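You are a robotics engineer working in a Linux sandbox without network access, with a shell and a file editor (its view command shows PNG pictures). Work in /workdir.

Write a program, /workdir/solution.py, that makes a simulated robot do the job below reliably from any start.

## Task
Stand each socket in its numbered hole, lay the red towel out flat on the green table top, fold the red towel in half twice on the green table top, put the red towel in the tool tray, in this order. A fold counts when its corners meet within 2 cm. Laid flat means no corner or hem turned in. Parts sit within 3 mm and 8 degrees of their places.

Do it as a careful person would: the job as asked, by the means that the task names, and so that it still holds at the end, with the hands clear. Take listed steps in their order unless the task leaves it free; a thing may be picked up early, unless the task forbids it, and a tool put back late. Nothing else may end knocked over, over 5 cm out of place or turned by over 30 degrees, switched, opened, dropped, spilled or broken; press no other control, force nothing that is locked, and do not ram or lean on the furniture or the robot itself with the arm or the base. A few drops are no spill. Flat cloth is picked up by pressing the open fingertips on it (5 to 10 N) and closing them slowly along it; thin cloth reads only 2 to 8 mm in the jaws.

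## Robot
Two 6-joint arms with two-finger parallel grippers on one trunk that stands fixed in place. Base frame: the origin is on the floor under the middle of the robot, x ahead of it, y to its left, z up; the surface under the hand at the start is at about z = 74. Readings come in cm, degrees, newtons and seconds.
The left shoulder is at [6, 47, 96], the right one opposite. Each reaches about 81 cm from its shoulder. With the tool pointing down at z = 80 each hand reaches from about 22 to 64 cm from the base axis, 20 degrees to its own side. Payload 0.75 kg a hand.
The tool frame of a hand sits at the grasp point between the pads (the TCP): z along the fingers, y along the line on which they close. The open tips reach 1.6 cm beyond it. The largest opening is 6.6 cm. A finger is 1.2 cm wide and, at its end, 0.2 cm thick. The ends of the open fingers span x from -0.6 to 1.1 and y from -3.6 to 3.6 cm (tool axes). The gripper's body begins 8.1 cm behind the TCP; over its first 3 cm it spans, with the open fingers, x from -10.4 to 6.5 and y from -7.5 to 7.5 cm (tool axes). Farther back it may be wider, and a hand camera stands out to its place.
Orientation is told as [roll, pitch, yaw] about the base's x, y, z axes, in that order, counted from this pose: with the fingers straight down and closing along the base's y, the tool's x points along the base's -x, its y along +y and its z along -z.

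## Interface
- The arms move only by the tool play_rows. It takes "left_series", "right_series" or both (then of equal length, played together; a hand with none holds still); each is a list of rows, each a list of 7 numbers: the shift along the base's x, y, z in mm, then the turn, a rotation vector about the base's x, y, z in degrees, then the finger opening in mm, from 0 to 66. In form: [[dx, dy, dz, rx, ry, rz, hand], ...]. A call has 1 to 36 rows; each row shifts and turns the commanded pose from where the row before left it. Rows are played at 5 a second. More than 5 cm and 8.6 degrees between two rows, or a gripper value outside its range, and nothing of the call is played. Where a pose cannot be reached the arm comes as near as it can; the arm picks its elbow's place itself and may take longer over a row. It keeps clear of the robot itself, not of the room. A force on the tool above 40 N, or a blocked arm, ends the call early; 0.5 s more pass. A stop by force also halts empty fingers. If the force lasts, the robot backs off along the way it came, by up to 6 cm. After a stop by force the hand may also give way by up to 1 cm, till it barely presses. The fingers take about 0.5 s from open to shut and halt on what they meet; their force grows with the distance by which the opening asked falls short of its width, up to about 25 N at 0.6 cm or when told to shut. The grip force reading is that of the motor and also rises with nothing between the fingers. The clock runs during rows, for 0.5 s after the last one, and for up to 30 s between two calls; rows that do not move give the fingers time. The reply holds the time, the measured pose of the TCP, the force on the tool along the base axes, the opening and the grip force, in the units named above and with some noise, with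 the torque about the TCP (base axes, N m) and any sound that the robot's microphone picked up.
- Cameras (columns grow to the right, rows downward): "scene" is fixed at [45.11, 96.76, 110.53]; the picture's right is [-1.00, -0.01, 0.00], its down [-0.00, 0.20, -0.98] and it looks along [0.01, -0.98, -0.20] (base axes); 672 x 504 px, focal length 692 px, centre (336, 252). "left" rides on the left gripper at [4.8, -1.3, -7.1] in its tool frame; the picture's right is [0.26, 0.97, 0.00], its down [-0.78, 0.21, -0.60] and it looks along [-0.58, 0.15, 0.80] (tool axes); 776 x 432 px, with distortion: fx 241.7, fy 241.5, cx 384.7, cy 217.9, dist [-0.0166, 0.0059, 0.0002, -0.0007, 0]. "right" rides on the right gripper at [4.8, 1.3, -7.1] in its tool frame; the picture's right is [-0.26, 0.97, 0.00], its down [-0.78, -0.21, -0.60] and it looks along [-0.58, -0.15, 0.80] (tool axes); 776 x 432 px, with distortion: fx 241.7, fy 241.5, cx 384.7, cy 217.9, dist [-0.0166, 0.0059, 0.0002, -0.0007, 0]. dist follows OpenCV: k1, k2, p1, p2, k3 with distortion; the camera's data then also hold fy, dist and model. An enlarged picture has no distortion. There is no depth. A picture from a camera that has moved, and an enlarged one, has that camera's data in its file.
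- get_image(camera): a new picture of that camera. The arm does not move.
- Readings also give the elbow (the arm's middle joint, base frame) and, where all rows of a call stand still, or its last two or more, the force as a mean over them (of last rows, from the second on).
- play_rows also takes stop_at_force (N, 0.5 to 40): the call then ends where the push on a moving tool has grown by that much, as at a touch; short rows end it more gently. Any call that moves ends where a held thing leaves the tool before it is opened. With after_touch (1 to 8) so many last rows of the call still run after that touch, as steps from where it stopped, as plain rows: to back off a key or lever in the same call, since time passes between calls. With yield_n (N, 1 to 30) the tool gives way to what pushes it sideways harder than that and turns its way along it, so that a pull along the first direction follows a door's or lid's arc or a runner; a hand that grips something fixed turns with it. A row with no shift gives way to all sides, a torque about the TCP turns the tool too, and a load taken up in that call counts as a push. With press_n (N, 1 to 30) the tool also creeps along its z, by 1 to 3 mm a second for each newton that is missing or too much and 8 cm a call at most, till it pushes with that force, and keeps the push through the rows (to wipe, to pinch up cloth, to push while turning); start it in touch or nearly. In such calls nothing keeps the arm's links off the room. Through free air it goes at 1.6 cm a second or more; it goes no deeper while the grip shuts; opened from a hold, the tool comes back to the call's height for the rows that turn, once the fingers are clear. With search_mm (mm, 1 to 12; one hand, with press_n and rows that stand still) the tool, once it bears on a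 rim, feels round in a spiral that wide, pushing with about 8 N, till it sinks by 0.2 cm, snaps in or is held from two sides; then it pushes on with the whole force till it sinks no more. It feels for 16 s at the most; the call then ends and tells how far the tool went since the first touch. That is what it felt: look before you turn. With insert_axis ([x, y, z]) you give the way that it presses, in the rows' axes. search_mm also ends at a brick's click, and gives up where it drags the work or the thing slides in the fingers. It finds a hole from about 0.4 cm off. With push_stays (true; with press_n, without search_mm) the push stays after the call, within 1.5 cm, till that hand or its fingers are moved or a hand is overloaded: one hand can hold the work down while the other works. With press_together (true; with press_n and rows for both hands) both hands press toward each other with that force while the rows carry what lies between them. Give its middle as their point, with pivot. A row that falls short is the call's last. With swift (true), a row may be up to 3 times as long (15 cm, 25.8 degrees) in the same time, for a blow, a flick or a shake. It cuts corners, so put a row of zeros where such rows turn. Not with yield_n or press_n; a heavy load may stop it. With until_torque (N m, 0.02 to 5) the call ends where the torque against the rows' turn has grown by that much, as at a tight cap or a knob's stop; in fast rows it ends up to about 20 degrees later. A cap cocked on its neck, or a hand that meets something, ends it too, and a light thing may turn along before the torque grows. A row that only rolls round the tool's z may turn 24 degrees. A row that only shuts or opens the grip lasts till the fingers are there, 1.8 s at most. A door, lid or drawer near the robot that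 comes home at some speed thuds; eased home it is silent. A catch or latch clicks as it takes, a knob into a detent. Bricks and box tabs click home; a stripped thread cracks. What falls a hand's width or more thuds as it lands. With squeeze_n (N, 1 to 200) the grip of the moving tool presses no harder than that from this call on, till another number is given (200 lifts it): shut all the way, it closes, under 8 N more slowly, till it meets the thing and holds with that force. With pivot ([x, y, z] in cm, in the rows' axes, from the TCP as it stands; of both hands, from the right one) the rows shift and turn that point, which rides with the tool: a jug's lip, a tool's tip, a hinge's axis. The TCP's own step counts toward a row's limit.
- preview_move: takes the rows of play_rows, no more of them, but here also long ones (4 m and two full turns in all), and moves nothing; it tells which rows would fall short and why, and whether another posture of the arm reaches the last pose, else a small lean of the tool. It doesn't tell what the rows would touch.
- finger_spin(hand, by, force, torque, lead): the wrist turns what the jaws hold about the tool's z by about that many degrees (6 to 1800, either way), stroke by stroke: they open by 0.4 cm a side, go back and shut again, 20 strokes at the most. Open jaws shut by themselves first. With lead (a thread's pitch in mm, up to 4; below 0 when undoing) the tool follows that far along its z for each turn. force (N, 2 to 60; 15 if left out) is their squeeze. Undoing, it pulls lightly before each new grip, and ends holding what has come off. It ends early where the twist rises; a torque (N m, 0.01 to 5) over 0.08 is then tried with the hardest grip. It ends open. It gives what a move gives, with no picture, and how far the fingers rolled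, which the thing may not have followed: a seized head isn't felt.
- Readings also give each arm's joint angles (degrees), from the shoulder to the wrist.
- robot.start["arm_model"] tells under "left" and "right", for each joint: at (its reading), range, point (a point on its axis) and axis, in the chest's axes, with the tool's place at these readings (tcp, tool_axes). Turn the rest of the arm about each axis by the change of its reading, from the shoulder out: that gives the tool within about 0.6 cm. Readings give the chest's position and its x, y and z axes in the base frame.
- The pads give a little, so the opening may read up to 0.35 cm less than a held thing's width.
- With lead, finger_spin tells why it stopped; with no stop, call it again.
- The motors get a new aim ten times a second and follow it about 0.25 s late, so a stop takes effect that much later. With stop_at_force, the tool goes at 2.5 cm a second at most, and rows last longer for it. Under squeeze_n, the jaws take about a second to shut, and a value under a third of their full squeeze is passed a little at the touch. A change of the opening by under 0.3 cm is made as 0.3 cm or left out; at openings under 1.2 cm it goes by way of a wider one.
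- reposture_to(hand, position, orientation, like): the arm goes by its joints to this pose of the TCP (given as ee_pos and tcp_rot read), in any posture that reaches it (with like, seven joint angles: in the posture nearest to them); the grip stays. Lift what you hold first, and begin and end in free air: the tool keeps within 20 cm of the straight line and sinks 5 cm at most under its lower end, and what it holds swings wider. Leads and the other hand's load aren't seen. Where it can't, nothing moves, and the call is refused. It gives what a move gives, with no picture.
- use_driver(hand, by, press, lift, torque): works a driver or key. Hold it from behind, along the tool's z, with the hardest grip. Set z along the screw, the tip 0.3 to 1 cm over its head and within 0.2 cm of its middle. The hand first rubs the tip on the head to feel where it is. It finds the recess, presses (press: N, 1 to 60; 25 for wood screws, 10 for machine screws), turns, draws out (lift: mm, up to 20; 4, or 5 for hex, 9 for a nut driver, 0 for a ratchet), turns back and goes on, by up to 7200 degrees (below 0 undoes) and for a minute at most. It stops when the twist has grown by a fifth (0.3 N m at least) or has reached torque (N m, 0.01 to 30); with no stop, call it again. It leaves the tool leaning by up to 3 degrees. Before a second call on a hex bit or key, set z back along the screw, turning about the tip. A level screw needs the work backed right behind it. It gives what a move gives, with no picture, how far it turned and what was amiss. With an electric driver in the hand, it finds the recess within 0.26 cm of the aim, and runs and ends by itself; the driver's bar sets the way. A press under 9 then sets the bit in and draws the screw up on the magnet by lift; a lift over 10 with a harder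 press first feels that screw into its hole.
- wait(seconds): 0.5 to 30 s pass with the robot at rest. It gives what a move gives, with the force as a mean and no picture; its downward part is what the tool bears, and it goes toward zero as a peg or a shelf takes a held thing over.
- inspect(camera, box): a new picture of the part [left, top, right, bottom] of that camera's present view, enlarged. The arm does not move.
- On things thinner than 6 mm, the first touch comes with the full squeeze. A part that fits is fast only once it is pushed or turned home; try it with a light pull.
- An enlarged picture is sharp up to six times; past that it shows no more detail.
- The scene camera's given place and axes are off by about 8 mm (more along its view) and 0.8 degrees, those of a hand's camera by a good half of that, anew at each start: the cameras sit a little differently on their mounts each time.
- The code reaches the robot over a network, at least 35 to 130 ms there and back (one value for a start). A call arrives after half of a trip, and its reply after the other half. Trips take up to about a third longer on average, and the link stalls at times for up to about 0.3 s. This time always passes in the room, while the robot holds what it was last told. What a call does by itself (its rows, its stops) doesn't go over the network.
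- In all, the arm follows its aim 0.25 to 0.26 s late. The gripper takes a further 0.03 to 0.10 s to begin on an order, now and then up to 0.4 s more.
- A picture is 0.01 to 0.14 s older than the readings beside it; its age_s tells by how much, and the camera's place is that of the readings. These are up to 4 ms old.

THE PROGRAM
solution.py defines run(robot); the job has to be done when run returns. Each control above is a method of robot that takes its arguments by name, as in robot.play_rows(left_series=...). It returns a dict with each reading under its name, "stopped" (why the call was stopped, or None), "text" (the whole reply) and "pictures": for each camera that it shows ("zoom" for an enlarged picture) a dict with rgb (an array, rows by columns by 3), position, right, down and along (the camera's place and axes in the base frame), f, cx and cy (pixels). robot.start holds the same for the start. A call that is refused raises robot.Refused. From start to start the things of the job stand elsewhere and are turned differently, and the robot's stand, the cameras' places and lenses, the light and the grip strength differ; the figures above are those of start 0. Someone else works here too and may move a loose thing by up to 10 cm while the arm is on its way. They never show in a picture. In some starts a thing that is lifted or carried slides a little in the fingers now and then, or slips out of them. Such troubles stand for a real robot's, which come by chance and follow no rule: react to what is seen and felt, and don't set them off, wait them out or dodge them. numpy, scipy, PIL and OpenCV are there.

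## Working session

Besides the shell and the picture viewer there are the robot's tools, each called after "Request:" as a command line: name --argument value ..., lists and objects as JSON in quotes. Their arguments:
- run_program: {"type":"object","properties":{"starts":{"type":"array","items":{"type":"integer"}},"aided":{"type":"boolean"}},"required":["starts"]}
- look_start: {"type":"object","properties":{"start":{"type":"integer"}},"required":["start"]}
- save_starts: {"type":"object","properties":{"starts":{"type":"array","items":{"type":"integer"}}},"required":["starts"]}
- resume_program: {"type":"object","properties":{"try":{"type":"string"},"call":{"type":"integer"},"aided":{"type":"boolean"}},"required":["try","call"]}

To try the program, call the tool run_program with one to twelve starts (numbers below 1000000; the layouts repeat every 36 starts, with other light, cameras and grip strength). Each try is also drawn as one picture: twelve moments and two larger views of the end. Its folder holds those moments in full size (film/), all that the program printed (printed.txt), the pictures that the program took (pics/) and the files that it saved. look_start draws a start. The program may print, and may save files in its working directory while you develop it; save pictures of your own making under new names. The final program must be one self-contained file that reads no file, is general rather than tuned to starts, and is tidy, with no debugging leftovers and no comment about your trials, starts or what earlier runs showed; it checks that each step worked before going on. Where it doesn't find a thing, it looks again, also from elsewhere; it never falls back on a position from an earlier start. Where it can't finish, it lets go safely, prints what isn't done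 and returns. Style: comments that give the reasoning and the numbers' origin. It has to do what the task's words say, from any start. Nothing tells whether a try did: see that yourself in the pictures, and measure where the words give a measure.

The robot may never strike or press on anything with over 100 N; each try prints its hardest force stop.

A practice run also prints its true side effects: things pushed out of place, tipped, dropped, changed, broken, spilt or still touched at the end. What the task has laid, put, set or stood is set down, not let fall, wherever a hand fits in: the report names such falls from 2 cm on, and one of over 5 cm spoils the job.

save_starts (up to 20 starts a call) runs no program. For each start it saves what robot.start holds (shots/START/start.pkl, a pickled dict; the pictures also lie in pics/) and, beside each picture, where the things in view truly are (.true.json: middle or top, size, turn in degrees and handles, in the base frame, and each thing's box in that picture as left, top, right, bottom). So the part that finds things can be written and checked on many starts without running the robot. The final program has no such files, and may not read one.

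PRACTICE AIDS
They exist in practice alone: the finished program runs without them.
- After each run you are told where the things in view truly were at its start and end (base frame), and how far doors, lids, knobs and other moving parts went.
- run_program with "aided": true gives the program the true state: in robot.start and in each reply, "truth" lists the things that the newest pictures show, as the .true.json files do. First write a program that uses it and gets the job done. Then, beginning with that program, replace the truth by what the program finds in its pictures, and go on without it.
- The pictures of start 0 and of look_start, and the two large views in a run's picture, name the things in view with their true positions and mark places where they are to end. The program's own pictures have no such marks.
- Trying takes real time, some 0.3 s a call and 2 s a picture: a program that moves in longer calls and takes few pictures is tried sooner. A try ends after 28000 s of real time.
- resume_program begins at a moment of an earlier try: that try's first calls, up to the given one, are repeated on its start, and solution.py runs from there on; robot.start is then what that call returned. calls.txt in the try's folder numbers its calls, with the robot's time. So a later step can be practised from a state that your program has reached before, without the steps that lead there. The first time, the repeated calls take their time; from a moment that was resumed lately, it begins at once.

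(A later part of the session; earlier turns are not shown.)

Request:
run_program --starts '[38,41,44,47,50,52,54,55,56,57,71,72]' --aided true

```text
start 38: the program ran to its end; ended at 105 s after 77 calls; force stops 0; side effects: none; picture: runs/021_start38/film.png
truly, at the start (base frame, cm): socket block middle [64.3, -48.0, 75.3], turned -59.0 degrees; thirteen millimetre socket middle [46.8, -55.2, 76.3], turned -90.0 degrees; seventeen millimetre socket middle [36.4, -39.6, 76.3], turned -90.0 degrees; nineteen millimetre socket middle [41.8, -47.7, 76.3], turned -90.0 degrees; twenty-two millimetre socket middle [36.3, -55.1, 76.3], turned -90.0 degrees; twenty-seven millimetre socket middle [46.9, -40.2, 76.3], turned -90.0 degrees; red towel middle [49.4, -16.1, 75.6], its own corners [[45.2, -17.6, 74.1], [44.3, -26.8, 77.6], [50.2, -27.5, 74.1], [59.7, -5.2, 74.1]], 29% lying open; green table top top [60.0, 7.7, 74.0], turned 90.0 degrees; tray top [41.8, -48.2, 74.4], turned -90.0 degrees; tool tray middle [41.8, -48.2, 75.1], turned -90.0 degrees
truly, at the end (base frame, cm): socket block middle [64.1, -48.0, 75.3], turned -59.0 degrees; thirteen millimetre socket middle [47.3, -55.6, 76.3], turned -93.0 degrees; seventeen millimetre socket middle [36.4, -39.6, 76.3], turned -90.0 degrees; nineteen millimetre socket middle [41.8, -47.7, 76.3], turned -90.0 degrees; twenty-two millimetre socket middle [44.3, -50.4, 75.9], turned -154.0 degrees; twenty-seven millimetre socket middle [69.3, -55.3, 76.9], turned -90.0 degrees; red towel middle [49.4, -16.1, 75.6], its own corners [[45.2, -17.6, 74.1], [44.3, -26.8, 77.6], [50.2, -27.5, 74.1], [59.7, -5.2, 74.1]], 29% lying open; green table top top [60.0, 7.7, 74.0], turned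 90.0 degrees; tray top [41.8, -48.2, 74.4], turned -90.0 degrees; tool tray middle [41.8, -48.2, 75.1], turned -90.0 degrees; folded blue t-shirt middle [45.9, 60.3, 76.9], turned -89.0 degrees; folded blue t-shirt middle [47.6, 60.8, 74.9], turned -91.0 degrees
Traceback (most recent call last):
  File "solution.py", line 2102, in run
    try: job(Recorder(robot))
         ~~~^^^^^^^^^^^^^^^^^
  File "solution.py", line 2122, in job
    s.run()
    ~~~~~^^
  File "solution.py", line 1308, in run
    raise Trouble("the %d socket was not found" % SOCKET_NAMES[wanted[0]])
<run_path>.Trouble: the 22 socket was not found

calls 77 t 105.2 wall 191

start 41: the program ran to its end; ended at 585 s after 373 calls; force stops 0; side effects: none; picture: runs/021_start41/film.png
truly, at the start (base frame, cm): socket block middle [71.2, -38.2, 75.3], turned 97.0 degrees; thirteen millimetre socket middle [44.8, -54.8, 76.3], turned -95.0 degrees; seventeen millimetre socket middle [35.8, -38.4, 76.3], turned -95.0 degrees; nineteen millimetre socket middle [40.5, -46.8, 76.3], turned -95.0 degrees; twenty-two millimetre socket middle [34.4, -53.8, 76.3], turned -95.0 degrees; twenty-seven millimetre socket middle [46.2, -39.8, 76.3], turned -95.0 degrees; red towel middle [45.0, -16.9, 75.7], its own corners [[41.6, -14.8, 74.1], [36.0, -25.2, 77.6], [47.6, -31.8, 74.1], [57.1, -9.3, 74.1]], 33% lying open; green table top top [60.0, 7.7, 74.0], turned 90.0 degrees; tray top [40.5, -47.3, 74.4], turned -95.0 degrees; tool tray middle [40.5, -47.3, 75.1], turned -95.0 degrees
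truly, at the end (base frame, cm): socket block middle [70.8, -38.2, 75.3], turned 98.0 degrees; thirteen millimetre socket middle [71.5, -47.9, 76.9], turned -45.0 degrees; seventeen millimetre socket middle [70.8, -43.8, 76.9], turned -165.0 degrees; nineteen millimetre socket middle [70.2, -39.4, 76.9], turned -135.0 degrees; twenty-two millimetre socket middle [69.6, -34.6, 76.9], turned -15.0 degrees; twenty-seven millimetre socket middle [68.9, -29.5, 76.9], turned -125.0 degrees; red towel middle [39.6, -47.3, 74.7], its own corners [[33.3, -37.8, 74.5], [33.9, -37.6, 74.6], [33.6, -37.2, 74.7], [33.7, -37.2, 74.9]], 26% lying open; green table top top [60.0, 7.7, 74.0], turned 90.0 degrees; tray top [40.5, -47.3, 74.4], turned -95.0 degrees; tool tray middle [40.5, -47.3, 75.1], turned -95.0 degrees; folded blue t-shirt middle [45.9, 60.3, 76.9], turned -89.0 degrees; folded blue t-shirt middle [47.6, 60.8, 74.9], turned -91.0 degrees
calls 373 t 584.9 wall 1806

start 44: the program ran to its end; ended at 732 s after 457 calls; force stops 0; side effects: none; picture: runs/021_start44/film.png
truly, at the start (base frame, cm): socket block middle [69.4, -48.0, 75.3], turned -57.0 degrees; thirteen millimetre socket middle [44.9, -55.0, 76.3], turned -90.0 degrees; seventeen millimetre socket middle [34.3, -39.6, 76.3], turned -90.0 degrees; nineteen millimetre socket middle [39.8, -47.6, 76.3], turned -90.0 degrees; twenty-two millimetre socket middle [34.4, -55.1, 76.3], turned -90.0 degrees; twenty-seven millimetre socket middle [44.8, -40.0, 76.3], turned -90.0 degrees; red towel middle [45.8, -18.3, 75.7], its own corners [[42.1, -18.7, 74.1], [43.0, -29.8, 77.7], [50.4, -27.5, 75.0], [50.7, -4.1, 74.1]], 30% lying open; green table top top [60.0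, 7.7, 74.0], turned 90.0 degrees; tray top [39.8, -48.1, 74.4], turned -90.0 degrees; tool tray middle [39.8, -48.1, 75.1], turned -90.0 degrees
truly, at the end (base frame, cm): socket block middle [69.0, -48.0, 75.3], turned -57.0 degrees; thirteen millimetre socket middle [64.3, -39.5, 76.9], turned -50.0 degrees; seventeen millimetre socket middle [66.6, -43.0, 76.9], turned -162.0 degrees; nineteen millimetre socket middle [68.9, -46.7, 76.9], turned -129.0 degrees; twenty-two millimetre socket middle [71.5, -50.6, 76.9], turned 0.0 degrees; twenty-seven millimetre socket middle [74.5, -55.0, 76.9], turned -148.0 degrees; red towel middle [49.3, 3.7, 74.5], its own corners [[55.2, -12.9, 74.1], [58.8, 7.8, 74.1], [35.9, 20.5, 75.1], [37.6, -4.5, 74.1]], 72% lying open; green table top top [60.0, 7.7, 74.0], turned 90.0 degrees; tray top [39.8, -48.1, 74.4], turned -90.0 degrees
Traceback (most recent call last):
  File "solution.py", line 2102, in run
    try: job(Recorder(robot))
         ~~~^^^^^^^^^^^^^^^^^
  File "solution.py", line 2126, in job
    t.run()
    ~~~~~^^
  File "solution.py", line 2058, in run
    self.lay_flat()
    ~~~~~~~~~~~~~^^
  File "solution.py", line 2006, in lay_flat
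    while self.rounds_left():
          ~~~~~~~~~~~~~~~~^^
  File "solution.py", line 2015, in rounds_left
    if CLOCK[0] > self.limit: raise Trouble('time')  # dev
                              ^^^^^^^^^^^^^^^^^^^^^
<run_path>.Trouble: time

calls 457 t 731.6 wall 2116

start 47: the program ran to its end; ended at 784 s after 519 calls; force stops 0; side effects: none; picture: runs/021_start47/film.png
truly, at the start (base frame, cm): socket block middle [76.1, -42.7, 75.3], turned 139.0 degrees; thirteen millimetre socket middle [43.9, -53.2, 76.3], turned -89.0 degrees; seventeen millimetre socket middle [33.2, -37.8, 76.3], turned -89.0 degrees; nineteen millimetre socket middle [38.8, -45.7, 76.3], turned -89.0 degrees; twenty-two millimetre socket middle [33.4, -53.3, 76.3], turned -89.0 degrees; twenty-seven millimetre socket middle [43.7, -38.2, 76.3], turned -89.0 degrees; red towel middle [46.4, -16.0, 75.8], its own corners [[43.3, -13.4, 74.1], [37.8, -24.6, 77.6], [44.4, -24.0, 75.4], [61.9, -9.2, 74.1]], 32% lying open; green table top top [60.0, 7.7, 74.0], turned 90.0 degrees; tray top [38.8, -46.2, 74.4], turned -89.0 degrees; tool tray middle [38.8, -46.2, 75.1], turned -89.0 degrees
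truly, at the end (base frame, cm): socket block middle [74.1, -42.1, 75.3], turned 136.0 degrees; thirteen millimetre socket middle [80.7, -49.3, 76.9], turned -46.0 degrees; seventeen millimetre socket middle [77.6, -46.4, 76.9], turned -51.0 degrees; nineteen millimetre socket middle [74.4, -43.3, 76.9], turned -47.0 degrees; twenty-two millimetre socket middle [71.1, -40.1, 76.9], turned -5.0 degrees; twenty-seven millimetre socket middle [67.2, -36.4, 76.9], turned -123.0 degrees; red towel middle [51.0, 3.0, 74.4], its own corners [[42.0, 22.3, 74.3], [47.8, 22.3, 74.3], [45.3, -16.0, 75.6], [44.1, -16.9, 74.1]], 52% lying open; green table top top [60.0, 7.7, 74.0], turned 90.0 degrees; tray top [38.8, -46.2, 74.4], turned -89.0 degrees; tool tray middle [38.8, -46.2, 75.1], turned -89.0 degrees
Traceback (most recent call last):
  File "solution.py", line 2102, in run
    try: job(Recorder(robot))
         ~~~^^^^^^^^^^^^^^^^^
  File "solution.py", line 2126, in job
    t.run()
    ~~~~~^^
  File "solution.py", line 2058, in run
    self.lay_flat()
    ~~~~~~~~~~~~~^^
  File "solution.py", line 2006, in lay_flat
    while self.rounds_left():
          ~~~~~~~~~~~~~~~~^^
  File "solution.py", line 2015, in rounds_left
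    if CLOCK[0] > self.limit: raise Trouble('time')  # dev
                              ^^^^^^^^^^^^^^^^^^^^^
<run_path>.Trouble: time

calls 519 t 783.6 wall 2223

start 50: the program ran to its end; ended at 775 s after 498 calls; force stops 0; side effects: none; picture: runs/021_start50/film.png
truly, at the start (base frame, cm): socket block middle [74.7, -42.3, 75.3], turned 28.0 degrees; thirteen millimetre socket middle [44.6, -53.3, 76.3], turned -88.0 degrees; seventeen millimetre socket middle [33.6, -38.1, 76.3], turned -88.0 degrees; nineteen millimetre socket middle [39.4, -45.9, 76.3], turned -88.0 degrees; twenty-two millimetre socket middle [34.2, -53.6, 76.3], turned -88.0 degrees; twenty-seven millimetre socket middle [44.1, -38.3, 76.3], turned -88.0 degrees; red towel middle [47.7, -13.5, 75.6], its own corners [[43.2, -12.1, 74.1], [42.6, -24.8, 77.6], [50.8, -23.8, 74.1], [58.1, -3.5, 74.1]], 32% lying open; green table top top [60.0, 7.7, 74.0], turned 90.0 degrees; tray top [39.4, -46.4, 74.4], turned -88.0 degrees; tool tray middle [39.4, -46.4, 75.1], turned -88.0 degrees
truly, at the end (base frame, cm): socket block middle [72.5, -43.3, 75.3], turned 29.0 degrees; thirteen millimetre socket middle [63.5, -47.4, 76.9], turned -117.0 degrees; seventeen millimetre socket middle [67.3, -45.5, 76.9], turned -166.0 degrees; nineteen millimetre socket middle [71.2, -43.2, 76.9], turned -41.0 degrees; twenty-two millimetre socket middle [75.3, -41.0, 76.9], turned -10.0 degrees; twenty-seven millimetre socket middle [79.9, -38.4, 76.9], turned -58.0 degrees; red towel middle [42.4, 0.8, 74.2], its own corners [[56.9, 20.5, 74.1], [27.3, 19.5, 74.1], [27.8, -19.4, 74.1], [56.4, -18.1, 74.1]], 98% lying open; green table top top [60.0, 7.7, 74.0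], turned 90.0 degrees; tray top [39.4, -46.4, 74.4], turned -88.0 degrees; tool tray middle [39.4, -46.4, 75.1], turned -88.0 degrees
Traceback (most recent call last):
  File "solution.py", line 2102, in run
    try: job(Recorder(robot))
         ~~~^^^^^^^^^^^^^^^^^
  File "solution.py", line 2126, in job
    t.run()
    ~~~~~^^
  File "solution.py", line 2058, in run
    self.lay_flat()
    ~~~~~~~~~~~~~^^
  File "solution.py", line 2006, in lay_flat
    while self.rounds_left():
          ~~~~~~~~~~~~~~~~^^
  File "solution.py", line 2015, in rounds_left
    if CLOCK[0] > self.limit: raise Trouble('time')  # dev
                              ^^^^^^^^^^^^^^^^^^^^^
<run_path>.Trouble: time

calls 498 t 774.6 wall 2150

start 52: the program ran to its end; ended at 787 s after 506 calls; force stops 0; side effects: none; picture: runs/021_start52/film.png
truly, at the start (base frame, cm): socket block middle [75.0, -50.1, 75.3], turned -178.0 degrees; thirteen millimetre socket middle [43.1, -55.2, 76.3], turned -91.0 degrees; seventeen millimetre socket middle [32.9, -39.5, 76.3], turned -91.0 degrees; nineteen millimetre socket middle [38.2, -47.6, 76.3], turned -91.0 degrees; twenty-two millimetre socket middle [32.6, -55.0, 76.3], turned -91.0 degrees; twenty-seven millimetre socket middle [43.3, -40.2, 76.3], turned -91.0 degrees; red towel middle [51.2, -15.2, 75.7], its own corners [[46.8, -16.0, 74.1], [44.8, -26.1, 77.6], [50.4, -23.3, 74.1], [60.2, -6.3, 74.1]], 28% lying open; green table top top [60.0, 7.7, 74.0], turned 90.0 degrees; tray top [38.2, -48.1, 74.4], turned -91.0 degrees; tool tray middle [38.2, -48.1, 75.1], turned -91.0 degrees
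truly, at the end (base frame, cm): socket block middle [72.3, -50.4, 75.3], turned -180.0 degrees; thirteen millimetre socket middle [82.1, -51.1, 76.9], turned -31.0 degrees; seventeen millimetre socket middle [77.8, -51.0, 76.9], turned -170.0 degrees; nineteen millimetre socket middle [73.4, -51.1, 76.9], turned -42.0 degrees; twenty-two millimetre socket middle [68.7, -51.1, 76.9], turned -31.0 degrees; twenty-seven millimetre socket middle [63.5, -51.1, 76.9], turned -140.0 degrees; red towel middle [52.0, -0.5, 74.3], its own corners [[45.3, -18.9, 74.5], [47.1, -21.0, 74.6], [44.6, 18.1, 74.1], [46.6, 17.7, 74.3]], 49% lying open; green table top top [60.0, 7.7, 74.0], turned 90.0 degrees; tray top [38.2, -48.1, 74.4], turned -91.0 degrees
Traceback (most recent call last):
  File "solution.py", line 2102, in run
    try: job(Recorder(robot))
         ~~~^^^^^^^^^^^^^^^^^
  File "solution.py", line 2126, in job
    t.run()
    ~~~~~^^
  File "solution.py", line 2058, in run
    self.lay_flat()
    ~~~~~~~~~~~~~^^
  File "solution.py", line 2006, in lay_flat
    while self.rounds_left():
          ~~~~~~~~~~~~~~~~^^
  File "solution.py", line 2015, in rounds_left
    if CLOCK[0] > self.limit: raise Trouble('time')  # dev
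                              ^^^^^^^^^^^^^^^^^^^^^
<run_path>.Trouble: time

calls 506 t 786.4 wall 2281

start 54: the program ran to its end; ended at 118 s after 90 calls; force stops 0; side effects: none; picture: runs/021_start54/film.png
truly, at the start (base frame, cm): socket block middle [74.8, -36.4, 75.3], turned 146.0 degrees; thirteen millimetre socket middle [44.9, -55.5, 76.3], turned -92.0 degrees; seventeen millimetre socket middle [34.9, -39.7, 76.3], turned -92.0 degrees; nineteen millimetre socket middle [40.1, -47.9, 76.3], turned -92.0 degrees; twenty-two millimetre socket middle [34.4, -55.2, 76.3], turned -92.0 degrees; twenty-seven millimetre socket middle [45.4, -40.5, 76.3], turned -92.0 degrees; red towel middle [49.6, -22.7, 75.8], its own corners [[44.1, -19.0, 74.1], [38.8, -29.2, 75.4], [56.3, -28.1, 74.1], [60.0, -9.6, 74.1]], 32% lying open; green table top top [60.0, 7.7, 74.0], turned 90.0 degrees; tray top [40.1, -48.4, 74.4], turned -92.0 degrees; tool tray middle [40.1, -48.4, 75.1], turned -92.0 degrees
truly, at the end (base frame, cm): socket block middle [72.6, -34.8, 75.3], turned 145.0 degrees; thirteen millimetre socket middle [44.9, -55.5, 76.3], turned -92.0 degrees; seventeen millimetre socket middle [34.9, -39.7, 76.3], turned -92.0 degrees; nineteen millimetre socket middle [40.1, -47.9, 76.3], turned -92.0 degrees; twenty-two millimetre socket middle [34.4, -55.2, 76.3], turned -92.0 degrees; twenty-seven millimetre socket middle [45.4, -40.5, 76.3], turned -92.0 degrees; red towel middle [49.6, -22.7, 75.8], its own corners [[44.1, -19.0, 74.1], [38.8, -29.2, 75.4], [56.3, -28.1, 74.1], [60.0, -9.6, 74.1]], 32% lying open; green table top top [60.0, 7.7, 74.0], turned 90.0 degrees; tray top [40.1, -48.4, 74.4],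 turned -92.0 degrees; tool tray middle [40.1, -48.4, 75.1], turned -92.0 degrees; folded blue t-shirt middle [45.9, 60.3, 76.9], turned -89.0 degrees; folded blue t-shirt middle [47.6, 60.8, 74.9], turned -91.0 degrees
Traceback (most recent call last):
  File "solution.py", line 2102, in run
    try: job(Recorder(robot))
         ~~~^^^^^^^^^^^^^^^^^
  File "solution.py", line 2122, in job
    s.run()
    ~~~~~^^
  File "solution.py", line 1302, in run
    self.place(wanted[0])
    ~~~~~~~~~~^^^^^^^^^^^
  File "solution.py", line 1261, in place
    raise Trouble("no grip takes the %d socket to its hole" % SOCKET_NAMES[index])
<run_path>.Trouble: no grip takes the 13 socket to its hole

calls 90 t 117.5 wall 183

start 55: the program ran to its end; ended at 244 s after 190 calls; force stops 0; side effects: none; picture: runs/021_start55/film.png
truly, at the start (base frame, cm): socket block middle [71.5, -43.7, 75.3], turned 35.0 degrees; thirteen millimetre socket middle [44.8, -55.3, 76.3], turned -89.0 degrees; seventeen millimetre socket middle [34.0, -40.0, 76.3], turned -89.0 degrees; nineteen millimetre socket middle [39.6, -47.9, 76.3], turned -89.0 degrees; twenty-two millimetre socket middle [34.3, -55.4, 76.3], turned -89.0 degrees; twenty-seven millimetre socket middle [44.5, -40.3, 76.3], turned -89.0 degrees; red towel middle [47.1, -14.5, 75.9], its own corners [[42.0, -13.1, 74.1], [43.6, -27.1, 77.5], [46.4, -25.2, 75.0], [53.2, -0.8, 76.3]], 25% lying open; green table top top [60.0, 7.7, 74.0], turned 90.0 degrees; tray top [39.6, -48.4, 74.4], turned -89.0 degrees; tool tray middle [39.6, -48.4, 75.1], turned -89.0 degrees
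truly, at the end (base frame, cm): socket block middle [69.1, -43.7, 75.3], turned 36.0 degrees; thirteen millimetre socket middle [44.6, -55.2, 76.3], turned -87.0 degrees; seventeen millimetre socket middle [64.1, -46.4, 76.9], turned -39.0 degrees; nineteen millimetre socket middle [67.8, -43.8, 76.9], turned -42.0 degrees; twenty-two millimetre socket middle [71.7, -41.0, 76.9], turned 11.0 degrees; twenty-seven millimetre socket middle [75.9, -37.9, 76.9], turned -38.0 degrees; red towel middle [47.1, -14.5, 75.9], its own corners [[42.0, -13.1, 74.1], [43.6, -27.1, 77.5], [46.4, -25.2, 75.0], [53.2, -0.8, 76.3]], 25% lying open; green table top top [60.0, 7.7, 74.0], turned 90.0 degrees; tool tray middle [39.6, -48.4, 75.1], turned -89.0 degrees; folded blue t-shirt middle [45.9, 60.3, 76.9], turned -89.0 degrees; folded blue t-shirt middle [47.6, 60.8, 74.9], turned -91.0 degrees
lution.py", line 1302, in run
    self.place(wanted[0])
    ~~~~~~~~~~^^^^^^^^^^^
  File "solution.py", line 1264, in place
    if self.pick(index, grips[0]) and self.insert(index, grips[1]):
                                      ~~~~~~~~~~~^^^^^^^^^^^^^^^^^
  File "solution.py", line 1241, in insert
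    self.follow_block()
    ~~~~~~~~~~~~~~~~~^^
  File "solution.py", line 985, in follow_block
    self.look_at_block()
    ~~~~~~~~~~~~~~~~~~^^
  File "solution.py", line 980, in look_at_block
    raise Trouble("the socket block was not found")
<run_path>.Trouble: the socket block was not found

calls 190 t 243.7 wall 448

start 56: the program ran to its end; ended at 573 s after 389 calls; force stops 0; side effects: none; picture: runs/021_start56/film.png
truly, at the start (base frame, cm): socket block middle [68.0, -49.9, 75.3], turned -53.0 degrees; thirteen millimetre socket middle [36.4, -42.3, 76.3], turned 93.0 degrees; seventeen millimetre socket middle [47.8, -57.2, 76.3], turned 93.0 degrees; nineteen millimetre socket middle [41.8, -49.5, 76.3], turned 93.0 degrees; twenty-two millimetre socket middle [46.9, -41.7, 76.3], turned 93.0 degrees; twenty-seven millimetre socket middle [37.3, -57.3, 76.3], turned 93.0 degrees; red towel middle [45.8, -18.8, 75.4], its own corners [[41.2, -16.2, 74.1], [38.6, -28.5, 77.6], [49.0, -29.6, 74.1], [56.0, -8.1, 74.1]], 35% lying open; green table top top [60.0, 7.7, 74.0], turned 90.0 degrees; tray top [41.8, -49.0, 74.4], turned 93.0 degrees; tool tray middle [41.8, -49.0, 75.1], turned 93.0 degrees
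truly, at the end (base frame, cm): socket block middle [66.2, -49.9, 75.3], turned -51.0 degrees; thirteen millimetre socket middle [60.7, -41.8, 76.9], turned 150.0 degrees; seventeen millimetre socket middle [63.2, -45.1, 76.9], turned 124.0 degrees; nineteen millimetre socket middle [66.1, -48.6, 76.9], turned 51.0 degrees; twenty-two millimetre socket middle [69.1, -52.2, 76.9], turned 111.0 degrees; twenty-seven millimetre socket middle [72.8, -56.4, 77.7], turned 173.0 degrees; red towel middle [42.2, -47.2, 75.0], its own corners [[36.1, -37.1, 75.0], [37.2, -39.0, 75.4], [33.8, -38.2, 74.6], [34.7, -37.8, 74.5]], 26% lying open; green table top top [60.0, 7.7, 74.0], turned 90.0 degrees; tray top [41.8, -49.0, 74.4], turned 93.0 degrees; tool tray middle [41.8, -49.0, 75.1], turned 93.0 degrees; folded blue t-shirt middle [45.9, 60.3, 76.9], turned -89.0 degrees; folded blue t-shirt middle [47.6, 60.8, 74.9], turned -91.0 degrees
calls 389 t 573.0 wall 1598

start 57: the program ran to its end; ended at 270 s after 190 calls; force stops 0; side effects: none; picture: runs/021_start57/film.png
truly, at the start (base frame, cm): socket block middle [74.5, -46.3, 75.3], turned -56.0 degrees; thirteen millimetre socket middle [48.5, -53.9, 76.3], turned -88.0 degrees; seventeen millimetre socket middle [37.5, -38.7, 76.3], turned -88.0 degrees; nineteen millimetre socket middle [43.3, -46.5, 76.3], turned -88.0 degrees; twenty-two millimetre socket middle [38.0, -54.2, 76.3], turned -88.0 degrees; twenty-seven millimetre socket middle [48.0, -38.9, 76.3], turned -88.0 degrees; red towel middle [51.7, -19.0, 75.7], its own corners [[46.7, -18.4, 74.1], [47.8, -31.5, 77.6], [60.1, -30.1, 74.1], [58.4, -5.5, 74.1]], 31% lying open; green table top top [60.0, 7.7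, 74.0], turned 90.0 degrees; tray top [43.3, -47.0, 74.4], turned -88.0 degrees; tool tray middle [43.3, -47.0, 75.1], turned -88.0 degrees
truly, at the end (base frame, cm): socket block middle [71.4, -46.4, 75.3], turned -54.0 degrees; thirteen millimetre socket middle [48.7, -53.7, 76.3], turned -92.0 degrees; seventeen millimetre socket middle [68.8, -41.5, 76.9], turned -158.0 degrees; nineteen millimetre socket middle [71.4, -45.1, 76.9], turned -134.0 degrees; twenty-two millimetre socket middle [74.1, -49.0, 76.9], turned 5.0 degrees; twenty-seven millimetre socket middle [77.1, -53.2, 76.9], turned -159.0 degrees; red towel middle [51.7, -19.0, 75.7], its own corners [[46.7, -18.4, 74.1], [47.8, -31.5, 77.6], [60.1, -30.1, 74.1], [58.4, -5.5, 74.1]], 31% lying open; green table top top [60.0, 7.7, 74.0], turned 90.0 degrees; tray top [43.3, -47.0, 74.4], turned -88.0 degrees; tool tray middle [43.3, -47.0, 75.1], turned -88.0 degrees; folded blue t-shirt middle [45.9, 60.3, 76.9], turned -89.0 degrees; folded blue t-shirt middle [47.6, 60.8, 74.9], turned -91.0 degrees
lution.py", line 1302, in run
    self.place(wanted[0])
    ~~~~~~~~~~^^^^^^^^^^^
  File "solution.py", line 1264, in place
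    if self.pick(index, grips[0]) and self.insert(index, grips[1]):
                                      ~~~~~~~~~~~^^^^^^^^^^^^^^^^^
  File "solution.py", line 1241, in insert
    self.follow_block()
    ~~~~~~~~~~~~~~~~~^^
  File "solution.py", line 985, in follow_block
    self.look_at_block()
    ~~~~~~~~~~~~~~~~~~^^
  File "solution.py", line 980, in look_at_block
    raise Trouble("the socket block was not found")
<run_path>.Trouble: the socket block was not found

calls 190 t 269.6 wall 456

start 71: the program ran to its end; ended at 785 s after 519 calls; force stops 1, the hardest at 40 N; side effects: none; picture: runs/021_start71/film.png
truly, at the start (base frame, cm): socket block middle [70.7, -40.7, 75.3], turned -79.0 degrees; thirteen millimetre socket middle [36.3, -51.0, 76.3], turned -180.0 degrees; seventeen millimetre socket middle [51.7, -40.4, 76.3], turned -180.0 degrees; nineteen millimetre socket middle [43.8, -46.0, 76.3], turned -180.0 degrees; twenty-two millimetre socket middle [36.2, -40.5, 76.3], turned -180.0 degrees; twenty-seven millimetre socket middle [51.3, -50.9, 76.3], turned -180.0 degrees; red towel middle [49.6, -22.7, 75.8], its own corners [[44.1, -19.0, 74.1], [38.8, -29.2, 75.4], [56.3, -28.1, 74.1], [60.0, -9.6, 74.1]], 32% lying open; green table top top [60.0, 7.7, 74.0], turned 90.0 degrees; tray top [43.3, -46.0, 74.4], turned -180.0 degrees; tool tray middle [43.3, -46.0, 75.1], turned -180.0 degrees
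truly, at the end (base frame, cm): socket block middle [70.3, -40.8, 75.3], turned -78.0 degrees; thirteen millimetre socket middle [69.1, -31.1, 76.9], turned 142.0 degrees; seventeen millimetre socket middle [70.0, -35.2, 76.9], turned -180.0 degrees; nineteen millimetre socket middle [70.8, -39.5, 76.9], turned 141.0 degrees; twenty-two millimetre socket middle [71.8, -44.2, 76.9], turned 110.0 degrees; twenty-seven millimetre socket middle [72.8, -49.2, 76.9], turned -137.0 degrees; red towel middle [41.5, 0.6, 74.4], its own corners [[27.2, -18.5, 74.4], [52.3, -12.3, 74.2], [52.8, 19.0, 74.1], [27.4, 20.2, 74.5]], 88% lying open; green table top top [60.0, 7.7, 74.0], turned 90.0 degrees; tray top [43.3, -46.0, 74.4], turned -180.0 degrees; tool tray middle [43.3, -46.0, 75.1], turned -180.0 degrees
Traceback (most recent call last):
  File "solution.py", line 2102, in run
    try: job(Recorder(robot))
         ~~~^^^^^^^^^^^^^^^^^
  File "solution.py", line 2126, in job
    t.run()
    ~~~~~^^
  File "solution.py", line 2058, in run
    self.lay_flat()
    ~~~~~~~~~~~~~^^
  File "solution.py", line 2006, in lay_flat
    while self.rounds_left():
          ~~~~~~~~~~~~~~~~^^
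  File "solution.py", line 2015, in rounds_left
    if CLOCK[0] > self.limit: raise Trouble('time')  # dev
                              ^^^^^^^^^^^^^^^^^^^^^
<run_path>.Trouble: time

calls 519 t 784.4 wall 2272

start 72: the program ran to its end; ended at 768 s after 500 calls; force stops 0; side effects: none; picture: runs/021_start72/film.png
truly, at the start (base frame, cm): socket block middle [77.5, -44.6, 75.3], turned 77.0 degrees; thirteen millimetre socket middle [54.6, -42.2, 76.3], turned -2.0 degrees; seventeen millimetre socket middle [38.7, -52.1, 76.3], turned -2.0 degrees; nineteen millimetre socket middle [46.9, -46.9, 76.3], turned -2.0 degrees; twenty-two millimetre socket middle [54.2, -52.6, 76.3], turned -2.0 degrees; twenty-seven millimetre socket middle [39.6, -41.6, 76.3], turned -2.0 degrees; red towel middle [54.6, -22.7, 75.8], its own corners [[49.1, -19.0, 74.1], [43.8, -29.2, 75.4], [61.3, -28.1, 74.1], [65.0, -9.6, 74.1]], 32% lying open; green table top top [65.0, 7.7, 74.0], turned 90.0 degrees; tray top [47.4, -46.9, 74.4], turned -2.0 degrees; tool tray middle [47.4, -46.9, 75.1], turned -2.0 degrees
truly, at the end (base frame, cm): socket block middle [74.8, -44.5, 75.3], turned 90.0 degrees; seventeen millimetre socket middle [74.2, -50.1, 76.9], turned 48.0 degrees; nineteen millimetre socket middle [74.2, -45.7, 76.9], turned -44.0 degrees; twenty-two millimetre socket middle [74.1, -40.9, 76.9], turned 39.0 degrees; twenty-seven millimetre socket middle [74.1, -35.7, 76.9], turned -12.0 degrees; red towel middle [45.6, 12.9, 74.6], its own corners [[33.7, -4.9, 74.1], [57.7, 2.8, 74.1], [36.8, 29.5, 74.3], [42.9, 32.4, 74.3]], 53% lying open; green table top top [65.0, 7.7, 74.0], turned 90.0 degrees; tray top [47.4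, -46.9, 74.4], turned -2.0 degrees
Traceback (most recent call last):
  File "solution.py", line 2102, in run
    try: job(Recorder(robot))
         ~~~^^^^^^^^^^^^^^^^^
  File "solution.py", line 2126, in job
    t.run()
    ~~~~~^^
  File "solution.py", line 2058, in run
    self.lay_flat()
    ~~~~~~~~~~~~~^^
  File "solution.py", line 2006, in lay_flat
    while self.rounds_left():
          ~~~~~~~~~~~~~~~~^^
  File "solution.py", line 2015, in rounds_left
    if CLOCK[0] > self.limit: raise Trouble('time')  # dev
                              ^^^^^^^^^^^^^^^^^^^^^
<run_path>.Trouble: time

calls 500 t 767.8 wall 2308
```

```bash
cd /workdir/dev
python3 t_seq.py '021_*' | cut -c1-1300
```

```text
021_start38 SLIP CRASH
021_start41 a371| c138:DRAGN a507| c151:23 out s36 a1035| c191:DRAGN a1088| c204:12 out s40 a1147/f0| FLAT@344 FOLD1 True a585/f1| MEET fold1 a [-0.5 0. ] [-0.6 -0.6] b [ -0.1 -38.8] [ -0.2 -39.4] max 39.41 FOLD2 0.70 True a540| MEET fold2 a [-0.5 -0.1] [-0.5 -0.7] b [ -0.6 -35.8] [ -0.6 -36.4] max 36.52 FOLD2 0.70 True a555| MEET fold2 a [-0.5 -0.1] [-0.4 -0.4] b [ -0.7 -36.9] [ -0.6 -37.2] max 37.32 FOLD2 0.70 True a543| MEET fold2 a [-0.4 0. ] [-0.4 -0.3] b [ -0.6 -36.3] [ -0.6 -36.6] max 36.61 FOLD2 0.28 True a299/f2| MEET fold2 a [ 0.4 -0.8] [-0.1 0.2] b [ 0.9 -0.6] [0.4 0.4] max 1.08 STOW 1 True [ 40.7  -4 MEET stow a [-0.6 -0.2] [0.1 0. ] b [-0.4 -0.6] [ 0.3 -0.4] max 0.72 a303/f2|
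021_start44 a329| c129:23 out s26 a791| c158:30 in s38 a1125/f0| c186:12 MISS a1125/f0| c205:12 out s41 a1128| c233:03 in s40 a1157/f0| FLAT@401 FOLD1 True a578/f1| MEET fold1 a [-0.4 -0.4] [-0.7 -1.2] b [ -0.4 -38.8] [ -0.7 -39.6] max 40.02 FOLD2 0.70 True a568/f1| MEET fold2 a [-0.4 -0.4] [-0.9 -2. ] b [ -0.9 -37.2] [ -1.4 -38.8] max 39.24 FOLD2 0.70 True a556| MEET fold2 a [-0.3 -0.3] [-0.7 -2.2] b [ -1.1 -34.9] [ -1.5 -36.8] max 37.14 FOLD2 0.70 True a542| MEET fold2 a [-0.8 0.4] [-0.5 -2.1] b [ -1.9 -33.3] [ -1.6 -35.8] max 35.84 FOLD2 0.28 True a322| MEET fold2 a [ 4.7 -4.8] [0.7 0.3] b [ 4. -4.6] [0. 0.5] max 6.72 c382:DRAGN a322| c395:0N in s34 a603| c428:0N out s33 a821| CRASH
021_start47 a344| c181:DRAGN a393| c194:23 out s33 a972| c230:DRAGN a858| c243:23 out s29 a1097| c270:12 in s41 a1134/f0| c299:30 out s38 a1126/f0| FLAT@475 FOLD1 True a580/f1| MEET fold1 a [0.5 0.6] [0.6 0.5] b [ 0.2 39.4] [ 0.3 39.3] max 39.91 FOLD2 0.70 True a550/f1| MEET fold2 a [0.5 0.8] [0.6 0.4] b [ 0.7 37.4] [ 0.8 37. ] max 37.82 FOLD2 0.70 True a521| MEET fold2 a [0.5 1.5] [0.4 0.5] b [ 1.4 35.4] [ 1.3 34.4] max 35.95 FOLD2 0.70 True a507| MEET fold2 a [0.5 1.9] [0.3 0.5] b [ 1.7 35.3] [ 1.5 33.9] max 35.86 c413:20 in s40 a567/f1| c443:NN MISS a584/f1| c463:NN out s42 a579| c492:NN out s40 a605| CRASH
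021_start50 a352| c172:DRAGN a497| c185:23 out s28 a968| c211:12 in s41 a1102| c241:30 out s42 a1133/f0| FLAT@392 FOLD1 True a588/f1| MEET fold1 a [0.4 0.7] [1.5 1.7] b [-0.4 38.2] [ 0.7 39.2] max 39.92 FOLD2 0.70 True a536| MEET fold2 a [0.9 2.1] [1.9 1.8] b [ 1.6 35.9] [ 2.6 35.6] max 37.86 FOLD2 0.70 True a547| MEET fold2 a [0.7 2. ] [2.2 1.6] b [ 0.7 35.6] [ 2.2 35.2] max 37.31 FOLD2 0.70 True a264| MEET fold2 a [-6.5 9.2] [3.5 6. ] b [-11.9 2.4] [-1.9 -0.8] max 12.14 c368:DRAGN a270| c381:N0 in s40 a795| c414:N0 out s34 a1070| c442:21 in s39 a1145/f0| c470:21 in s40 a1137/f0| CRASH
021_start52 a312| c150:DRAGN a338| c163:N3 in s42 a465| c196:13 out s40 a649| c226:01 in s30 a840| c252:30 in s40 a1056| c281:12 MISS a1062| c300:12 out s41 a1152/f0| FLAT@498 FOLD1 True a574/f1| MEET fold1 a [-0.6 0.4] [ 0. -0.1] b [ -0.6 -38.9] [ 0. -39.4] max 39.40 FOLD2 0.70 True a536| MEET fold2 a [-0.5 0.4] [ 0. -0.2] b [ -3.7 -37.2] [ -3.2 -37.8] max 37.94 c374:03 in s40 a574/f1| c403:NN MISS a566/f1| c423:NN out s39 a577/f1| c450:12 in s40 a542/f1| c478:NN out s41 a569| CRASH
021_start54 CRASH
021_start55 CRASH
021_start56 a400| c154:DRAGN a558| c167:23 out s28 a944| c193:12 in s40 a1150| c221:30 out s38 a1158/f0| FLAT@350 FOLD1 True a587/f1| MEET fold1 a [0.4 0.3] [0.7 0.1] b [ 0.2 39.5] [ 0.5 39.3] max 39.61 FOLD2 0.70 True a565/f1| MEET fold2 a [0.2 0.7] [0.6 0.1] b [ 1.3 39.4] [ 1.7 38.8] max 39.55 FOLD2 0.70 True a554| MEET fold2 a [0.2 0.8] [ 0.6 -0.1] b [ 2.5 39.1] [ 2.9 38.2] max 39.18 FOLD2 0.70 True a553| MEET fold2 a [0.3 1.1] [ 0.5 -0.1] b [ 2.7 39.2] [ 2.9 38. ] max 39.29 FOLD2 0.28 True a300| MEET fold2 a [-2.2 -1.6] [-2.1 3.7] b [-0.2 1.5] [-0.1 6.8] max 6.80 STOW 0 True [ 41.6  -4 MEET stow a [-1.1 1.9] [0.9 0.4] b [1.4 0.7] [ 3.4 -0.8] max 3.49 a301|
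021_start57 key SLIP CRASH
021_start71 a369| c163:DRAGN a726| c184:DRAGN a689| c197:12 out s41 a1136/f0| FLAT@301 FOLD1 True a566| MEET fold1 a [-0.6 1.3] [3.1 0.8] b [ -2.2 -38.8] [ 1.5 -39.3] max 40.13 FOLD2 0.70 True a552/f1| MEET fold2 a [-0.6 1.5] [3. 0.8] b [ -2.4 -37.9] [ 1.2 -38.6] max 39.44 FOLD2 0.70 True a302| MEET fold2 a [-5.4 -3.7] [ 7.9 -1.2] b [1.9 0. ] [15.2 2.5] max 15.40 c301:DRAGN a303| c321:DRAGN a305| c334:2N in s28 a320| c361:20 MISS a341| c381:23 key out s25 STOP a339| c406:2N in s37 a428| c435:23 out s27 a826| c462:30 in s43 a992| c491:03 in s38 a1034| CRASH
021_start72 a368| c172:DRAGN a513| c185:23 out s29 a678| c212:23 out s31 a840| c240:30 in s40 a1132/f0| c271:12 out s40 a1143/f0| FLAT@442 FOLD1 True a586/f1| MEET fold1 a [-0.3 0.5] [-0.7 -0.3] b [ 0.2 -38.8] [ -0.2 -39.6] max 39.60 FOLD2 0.70 True a549| MEET fold2 a [-0.2 0.5] [-0.6 -0.3] b [ 0.3 -34.5] [ -0.1 -35.3] max 35.30 FOLD2 0.70 True a548| MEET fold2 a [-0.1 0.4] [-0.5 -0.4] b [ -0.5 -34.2] [ -0.9 -35. ] max 35.01 c366:NN out s41 a553/f1| c395:03 in s40 a567| c423:NN out s42 a597| c451:12 in s41 a601| c487:DRAGN a600| CRASH
```

```bash
cd /workdir/runs; for s in 38 54; do echo == $s; cut -c1-230 021_start$s/notes.txt | grep -vE 'steer|File|\^|~' | tail -32; done
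```

```text
== 38
[c18 t23 w55] find_tray [ 41.3  -48.7    1.57] 1.18
[c18 t23 w56] tray [ 41.3  -48.7    1.57] standing {0: array([ 46.15, -55.51,  74.4 ]), 1: array([ 35.87, -39.93,  74.4 ]), 2: array([ 41.3 , -47.98,  74.4 ]), 3: array([ 35.68, -55.41,  74.4 ]), 4: array([ 46.36, -40.57,  74.4 ])
[c18 t23 w58] find_block [ 63.71 -48.42   5.25  76.51   0.    -0.  ] 71.75
[c18 t23 w58] PLACE 4 [15, 15] [-20, -20] R 63.45
[c20 t32 w68] pick 4 [ 46.36 -40.57  74.4 ] seen [ 46.3  -40.33   3.47]
[c23 t35 w73] at socket [-0.38 -0.07  0.07] 0.70
[c25 t37 w79] in hand 3.55 [0.54 0.15 4.  ] [-0.26  0.   -0.97] 0.76
[c29 t42 w93] check grip [ 0. -0.  0.] 0.78 [-0.    0.    0.01] [0. 0. 1.] 0.78
[c29 t42 w93] over hole [ 63.76 -48.25   5.25  76.41  -0.    -0.  ] 27.84
[c29 t42 w93] foot [-0.07 -0.15  2.45]
[c35 t49 w105] dip (0, 0) [-0.15  0.1  -0.62] [ 2.5 -1.4  0.3]
[c38 t52 w112] seated [-0.02  0.01  0.04] 0.71 [-0.02  0.01  0.04] [-0.  0.  1.] 0.69
[c39 t54 w114] PLACE 3 [15, 15] [-59, 0] R 60.34
[c41 t57 w119] pick 3 [ 35.68 -55.41  74.4 ] seen [ 35.84 -55.21   2.87]
[c44 t60 w123] at socket [0.06 0.14 0.08] 0.65
[c46 t61 w127] in hand 2.99 [0.77 0.12 3.93] [-0.26  0.   -0.97] 0.69
[c48 t66 w134] STOPPED stopped in row 6 (right hand): the held thing left the tool; the commanded pose is now the measured one
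[c48 t66 w134] NOT PLACED 3 0.00 {'name': 'twenty-two millimetre socket', 'centre': [44.3, -50.4, 75.9], 'size': [3.1, 3.1, 3.8], 'yaw': -154.0, 'tilt': 90, 'foot_top_z': [74.3, 77.5]}
[c56 t77 w150] find_tray [ 41.3  -48.7    1.57] 1.18
[c56 t77 w151] tray [ 41.3  -48.7    1.57] standing {0: array([ 46.74, -55.84,  74.4 ]), 1: array([ 35.87, -39.94,  74.4 ]), 2: array([ 41.32, -47.97,  74.4 ])} found [ 46.74 -55.84   1.96] [ 35.87 -39.94   2.23] [ 41.32 -47.97   
[c63 t86 w163] find_tray [ 41.3  -48.7    1.57] 1.18
[c63 t86 w164] tray [ 41.3  -48.7    1.57] standing {0: array([ 46.76, -55.81,  74.4 ]), 1: array([ 35.87, -39.95,  74.4 ]), 2: array([ 41.31, -48.02,  74.4 ])} found [ 46.76 -55.81   1.96] [ 35.87 -39.95   2.21] [ 41.31 -48.02   
[c70 t96 w177] find_tray [ 41.3  -48.7    1.57] 1.18
[c70 t96 w177] tray [ 41.3  -48.7    1.57] standing {0: array([ 46.75, -55.83,  74.4 ]), 1: array([ 35.86, -39.93,  74.4 ]), 2: array([ 41.32, -47.97,  74.4 ])} found [ 46.75 -55.83   1.96] [ 35.86 -39.93   2.21] [ 41.32 -47.97   
[c77 t105 w191] find_tray [ 41.3  -48.7    1.57] 1.18
[c77 t105 w191] tray [ 41.3  -48.7    1.57] standing {0: array([ 46.72, -55.85,  74.4 ]), 1: array([ 35.88, -39.95,  74.4 ]), 2: array([ 41.32, -47.98,  74.4 ])} found [ 46.72 -55.85   1.96] [ 35.88 -39.95   2.21] [ 41.32 -47.98  
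[c77 t105 w191] Traceback (most recent call last):
    try: job(Recorder(robot))
    s.run()
    raise Trouble("the %d socket was not found" % SOCKET_NAMES[wanted[0]])
<run_path>.Trouble: the 22 socket was not found

== 54
[c54 t74 w122] slide 4 [-1.41  1.41] from [ 73.24 -35.96   2.53  76.44   0.    -0.  ] tilts [15, 15]
[c56 t76 w126] slide look [ 73.25 -35.93   2.53  76.48   0.    -0.  ] 13.80
[c58 t79 w128] hooked [ 65.75 -31.31  75.34] [ 0.17 -0.    0.06]
[c59 t80 w130] slid [ 64.81 -30.21  75.89] [-0.29  0.32 -0.49] [12.1  1.8 -2.2]
[c63 t85 w138] find_block [ 72.8  -35.56   2.52  76.44   0.    -0.  ] 79.09
[c63 t85 w138] slid to [ 72.8  -35.56   2.52  76.44   0.    -0.  ]
[c63 t85 w138] slide 4 [-0.71  0.71] from [ 72.8  -35.56   2.52  76.44   0.    -0.  ] tilts [15, 15]
[c65 t87 w142] slide look [ 72.71 -35.76   2.5   76.47   0.     0.  ] 10.80
[c67 t90 w145] hooked [ 65.57 -30.9   75.42] [-0.05 -0.   -0.02]
[c68 t91 w146] slid [ 64.88 -30.26  75.73] [-0.05  0.06 -0.32] [10.3  3.3 -2.6]
[c72 t96 w153] find_block [ 72.8  -35.56   2.52  76.46   0.    -0.  ] 78.35
[c72 t96 w153] slid to [ 72.8  -35.56   2.52  76.46   0.    -0.  ]
[c72 t96 w153] slide 4 [-0.71  0.71] from [ 72.8  -35.56   2.52  76.46   0.    -0.  ] tilts [15, 15]
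[c74 t98 w157] slide look [ 72.79 -35.56   2.52  76.48   0.    -0.  ] 12.68
[c76 t101 w160] hooked [ 65.53 -30.85  75.31] [-0.04 -0.04  0.09]
[c77 t102 w162] slid [ 65.   -30.23  75.71] [-0.22  0.04 -0.31] [11.6  3.2 -1.9]
[c81 t107 w169] find_block [ 72.79 -35.56   2.52  76.45   0.    -0.  ] 78.35
[c81 t107 w169] slid to [ 72.79 -35.56   2.52  76.45   0.    -0.  ]
[c81 t107 w169] slide 4 [-0.71  0.71] from [ 72.79 -35.56   2.52  76.45   0.    -0.  ] tilts [15, 15]
[c83 t109 w172] slide look [ 72.77 -35.56   2.52  76.5    0.    -0.  ] 11.93
[c85 t112 w175] hooked [ 65.41 -30.84  75.31] [ 0.07 -0.03  0.09]
[c86 t113 w176] slid [ 64.97 -30.2   75.54] [-0.2   0.04 -0.14] [12.4  3.4 -1.9]
[c90 t118 w183] find_block [ 72.74 -35.54   2.52  76.45   0.    -0.  ] 77.98
[c90 t118 w183] slid to [ 72.74 -35.54   2.52  76.45   0.    -0.  ]
[c90 t118 w183] PLACE 0 None None R 74.46
[c90 t118 w183] Traceback (most recent call last):
    try: job(Recorder(robot))
    s.run()
    self.place(wanted[0])
    raise Trouble("no grip takes the %d socket to its hole" % SOCKET_NAMES[index])
<run_path>.Trouble: no grip takes the 13 socket to its hole
```

```bash
cd /workdir/dev; python3 t_f1.py '021_*' 2>&1 | cut -c1-150
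```

```text
021_start41  FOLD1 l L 29.2 aim -0.14 tip -0.34 shut -0.34 near 1.6 far 2.4 jaw 0.52 0.23 z -0.03 7.0
021_start41  FOLD1 r L 29.1 aim 0.24 tip 0.20 shut 0.29 near 2.1 far 1.9 jaw 0.48 0.23 z 0.15 7.0
021_start41  FOLD2 r L 39.1 aim 0.25 tip 0.15 shut 0.32 moves [ 1.7  1.7 -1.4 -1.4] jaw 0.59 0.39 z 0.04 8.0
021_start41  FOLD2 r L 36.1 aim 0.27 tip 0.30 shut 0.42 moves [ 2.2   2.2  -1.49 -1.59] jaw 0.45 0.33 z 0.05 8.0
021_start41  FOLD2 r L 37.1 aim 0.21 tip -0.00 shut 0.07 moves [ 2.1  2.1 -2.3 -2.3] jaw 0.44 0.33 z 0.05 8.0
021_start41  FOLD2 r L 36.3 aim 0.07 tip 0.11 shut 0.27 moves [ 2.2   2.2  -1.49 -1.59] jaw 0.44 0.33 z 0.06 8.0
021_start44  FOLD1 l L 29.4 aim -0.11 tip -0.05 shut 0.11 near 2.5 far 1.7 jaw 0.24 0.24 z 0.12 7.0
021_start44  FOLD1 r L 29.1 aim 0.04 tip 0.08 shut 0.24 near 2.1 far 1.8 jaw 0.42 0.23 z 0.19 7.0
021_start44  FOLD2 r L 38.9 aim 0.04 tip 0.26 shut 0.38 moves [ 2.1  2.  -1.3 -0.4] jaw 0.46 0.2 z 0.25 8.0
021_start44  FOLD2 r L 38.0 aim 0.40 tip 0.55 shut 0.69 moves [ 2.18  2.08 -1.93 -1.74] jaw 0.35 0.21 z 0.27 8.0
021_start44  FOLD2 r L 35.8 aim 0.44 tip 0.61 shut 0.73 moves [ 2.96  2.57 -1.63 -1.64] jaw 0.36 0.26 z 0.25 8.0
021_start44  FOLD2 r L 34.6 aim 0.55 tip 0.40 shut 0.49 moves [ 1.39  2.37 -0.99 -0.88] jaw 0.82 0.31 z 0.21 8.0
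021_start47  FOLD1 l L 29.2 aim -0.31 tip -0.35 shut -0.24 near 1.9 far 2.1 jaw 0.23 0.23 z 0.17 7.0
021_start47  FOLD1 r L 29.5 aim -0.18 tip -0.36 shut -0.25 near 1.7 far 2.3 jaw 0.57 0.25 z 0.14 7.0
021_start47  FOLD2 r L 39.3 aim -0.03 tip 0.03 shut 0.13 moves [ 2.4  2.3 -1.5 -1.3] jaw 0.34 0.21 z 0.21 8.0
021_start47  FOLD2 r L 37.2 aim 0.02 tip 0.08 shut 0.32 moves [ 3.19  3.29 -0.5   0.  ] jaw 0.21 0.21 z 0.20 8.0
021_start47  FOLD2 r L 35.0 aim 0.10 tip 0.33 shut 0.52 moves [ 1.71  1.71 -1.18 -0.79] jaw 0.7 0.21 z 0.22 8.0
021_start50  FOLD1 l L 29.2 aim -1.20 tip -1.34 shut -1.24 near 2.0 far 2.2 jaw 0.36 0.24 z 0.11 7.0
021_start50  FOLD1 r L 27.6 aim -0.03 tip -0.13 shut 0.03 near 1.9 far 1.9 jaw 0.39 0.24 z 0.13 7.0
021_start50  FOLD2 r L 38.2 aim -0.76 tip -0.63 shut -0.49 moves [ 3.3  3.1 -1.7 -0.3] jaw 0.48 0.2 z 0.25 8.0
021_start50  FOLD2 r L 36.0 aim -0.24 tip -0.05 shut 0.13 moves [ 1.55  1.47 -1.22 -1.22] jaw 0.35 0.24 z 0.23 8.0
021_start50  FOLD2 r L 35.5 aim -0.24 tip -0.14 shut -0.01 moves [ 1.73  1.72 -0.71 -0.9 ] jaw 0.9 0.85 z 0.26 8.0
021_start52  FOLD1 l L 28.8 aim -0.21 tip -0.11 shut 0.15 near 2.6 far 1.4 jaw 0.37 0.24 z 0.11 7.0
021_start52  FOLD1 r L 29.0 aim -0.10 tip -0.02 shut 0.19 near 2.2 far 1.7 jaw 0.5 0.23 z 0.20 7.0
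021_start52  FOLD2 r L 39.2 aim -0.15 tip -0.24 shut -0.02 moves [ 2.    2.   -2.08 -1.98] jaw 0.74 0.32 z 0.29 8.0
021_start56  FOLD1 l L 29.3 aim -0.94 tip -1.18 shut -0.96 near 1.6 far 2.2 jaw 0.45 0.23 z 0.09 7.0
021_start56  FOLD1 r L 27.9 aim 0.12 tip 0.30 shut 0.46 near 2.3 far 1.6 jaw 0.25 0.25 z -0.03 7.0
021_start56  FOLD2 r L 39.4 aim 0.12 tip 0.24 shut 0.40 moves [ 2.01  1.91 -2.28 -1.79] jaw 0.5 0.28 z 0.03 8.0
021_start56  FOLD2 r L 39.1 aim 0.16 tip 0.23 shut 0.50 moves [ 2.    2.1  -1.69 -1.69] jaw 0.35 0.35 z 0.04 8.0
021_start56  FOLD2 r L 38.8 aim 0.20 tip 0.27 shut 0.57 moves [ 1.54  1.64 -1.68 -1.48] jaw 0.5 0.38 z 0.02 8.0
021_start56  FOLD2 r L 38.7 aim 0.18 tip 0.19 shut 0.37 moves [ 1.5   1.6  -2.62 -1.82] jaw 0.65 0.3 z 0.03 8.0
021_start71  FOLD1 l L 28.3 aim 0.40 tip 0.30 shut 0.47 near 4.9 far 1.4 jaw 0.59 0.22 z 0.23 7.0
021_start71  FOLD1 r L 29.3 aim -0.15 tip -0.06 shut 0.05 near 2.0 far 1.9 jaw 0.44 0.22 z 0.35 7.0
021_start71  FOLD2 r L 39.0 aim -0.33 tip -0.44 shut -0.20 moves [ 2.2  2.3 -2.1 -2.1] jaw 0.29 0.29 z 0.45 8.0
021_start71  FOLD2 r L 38.3 aim -0.33 tip -0.21 shut -0.02 moves [ 1.7  1.8 -1.3 -1.3] jaw 0.88 0.84 z 0.45 8.0
021_start72  FOLD1 l L 29.6 aim 0.73 tip 0.70 shut 0.88 near 2.1 far 1.8 jaw 0.3 0.24 z 0.28 7.0
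021_start72  FOLD1 r L 29.4 aim 0.41 tip 0.34 shut 0.52 near 1.9 far 2.2 jaw 0.42 0.24 z 0.15 7.0
021_start72  FOLD2 r L 39.1 aim -0.26 tip -0.20 shut -0.04 moves [ 2.5  2.5 -2.1 -2.1] jaw 0.32 0.23 z 0.26 8.0
021_start72  FOLD2 r L 35.0 aim 0.00 tip -0.03 shut 0.11 moves [1.5 1.5 0.1 0.1] jaw 0.81 0.23 z 0.26 8.0
```

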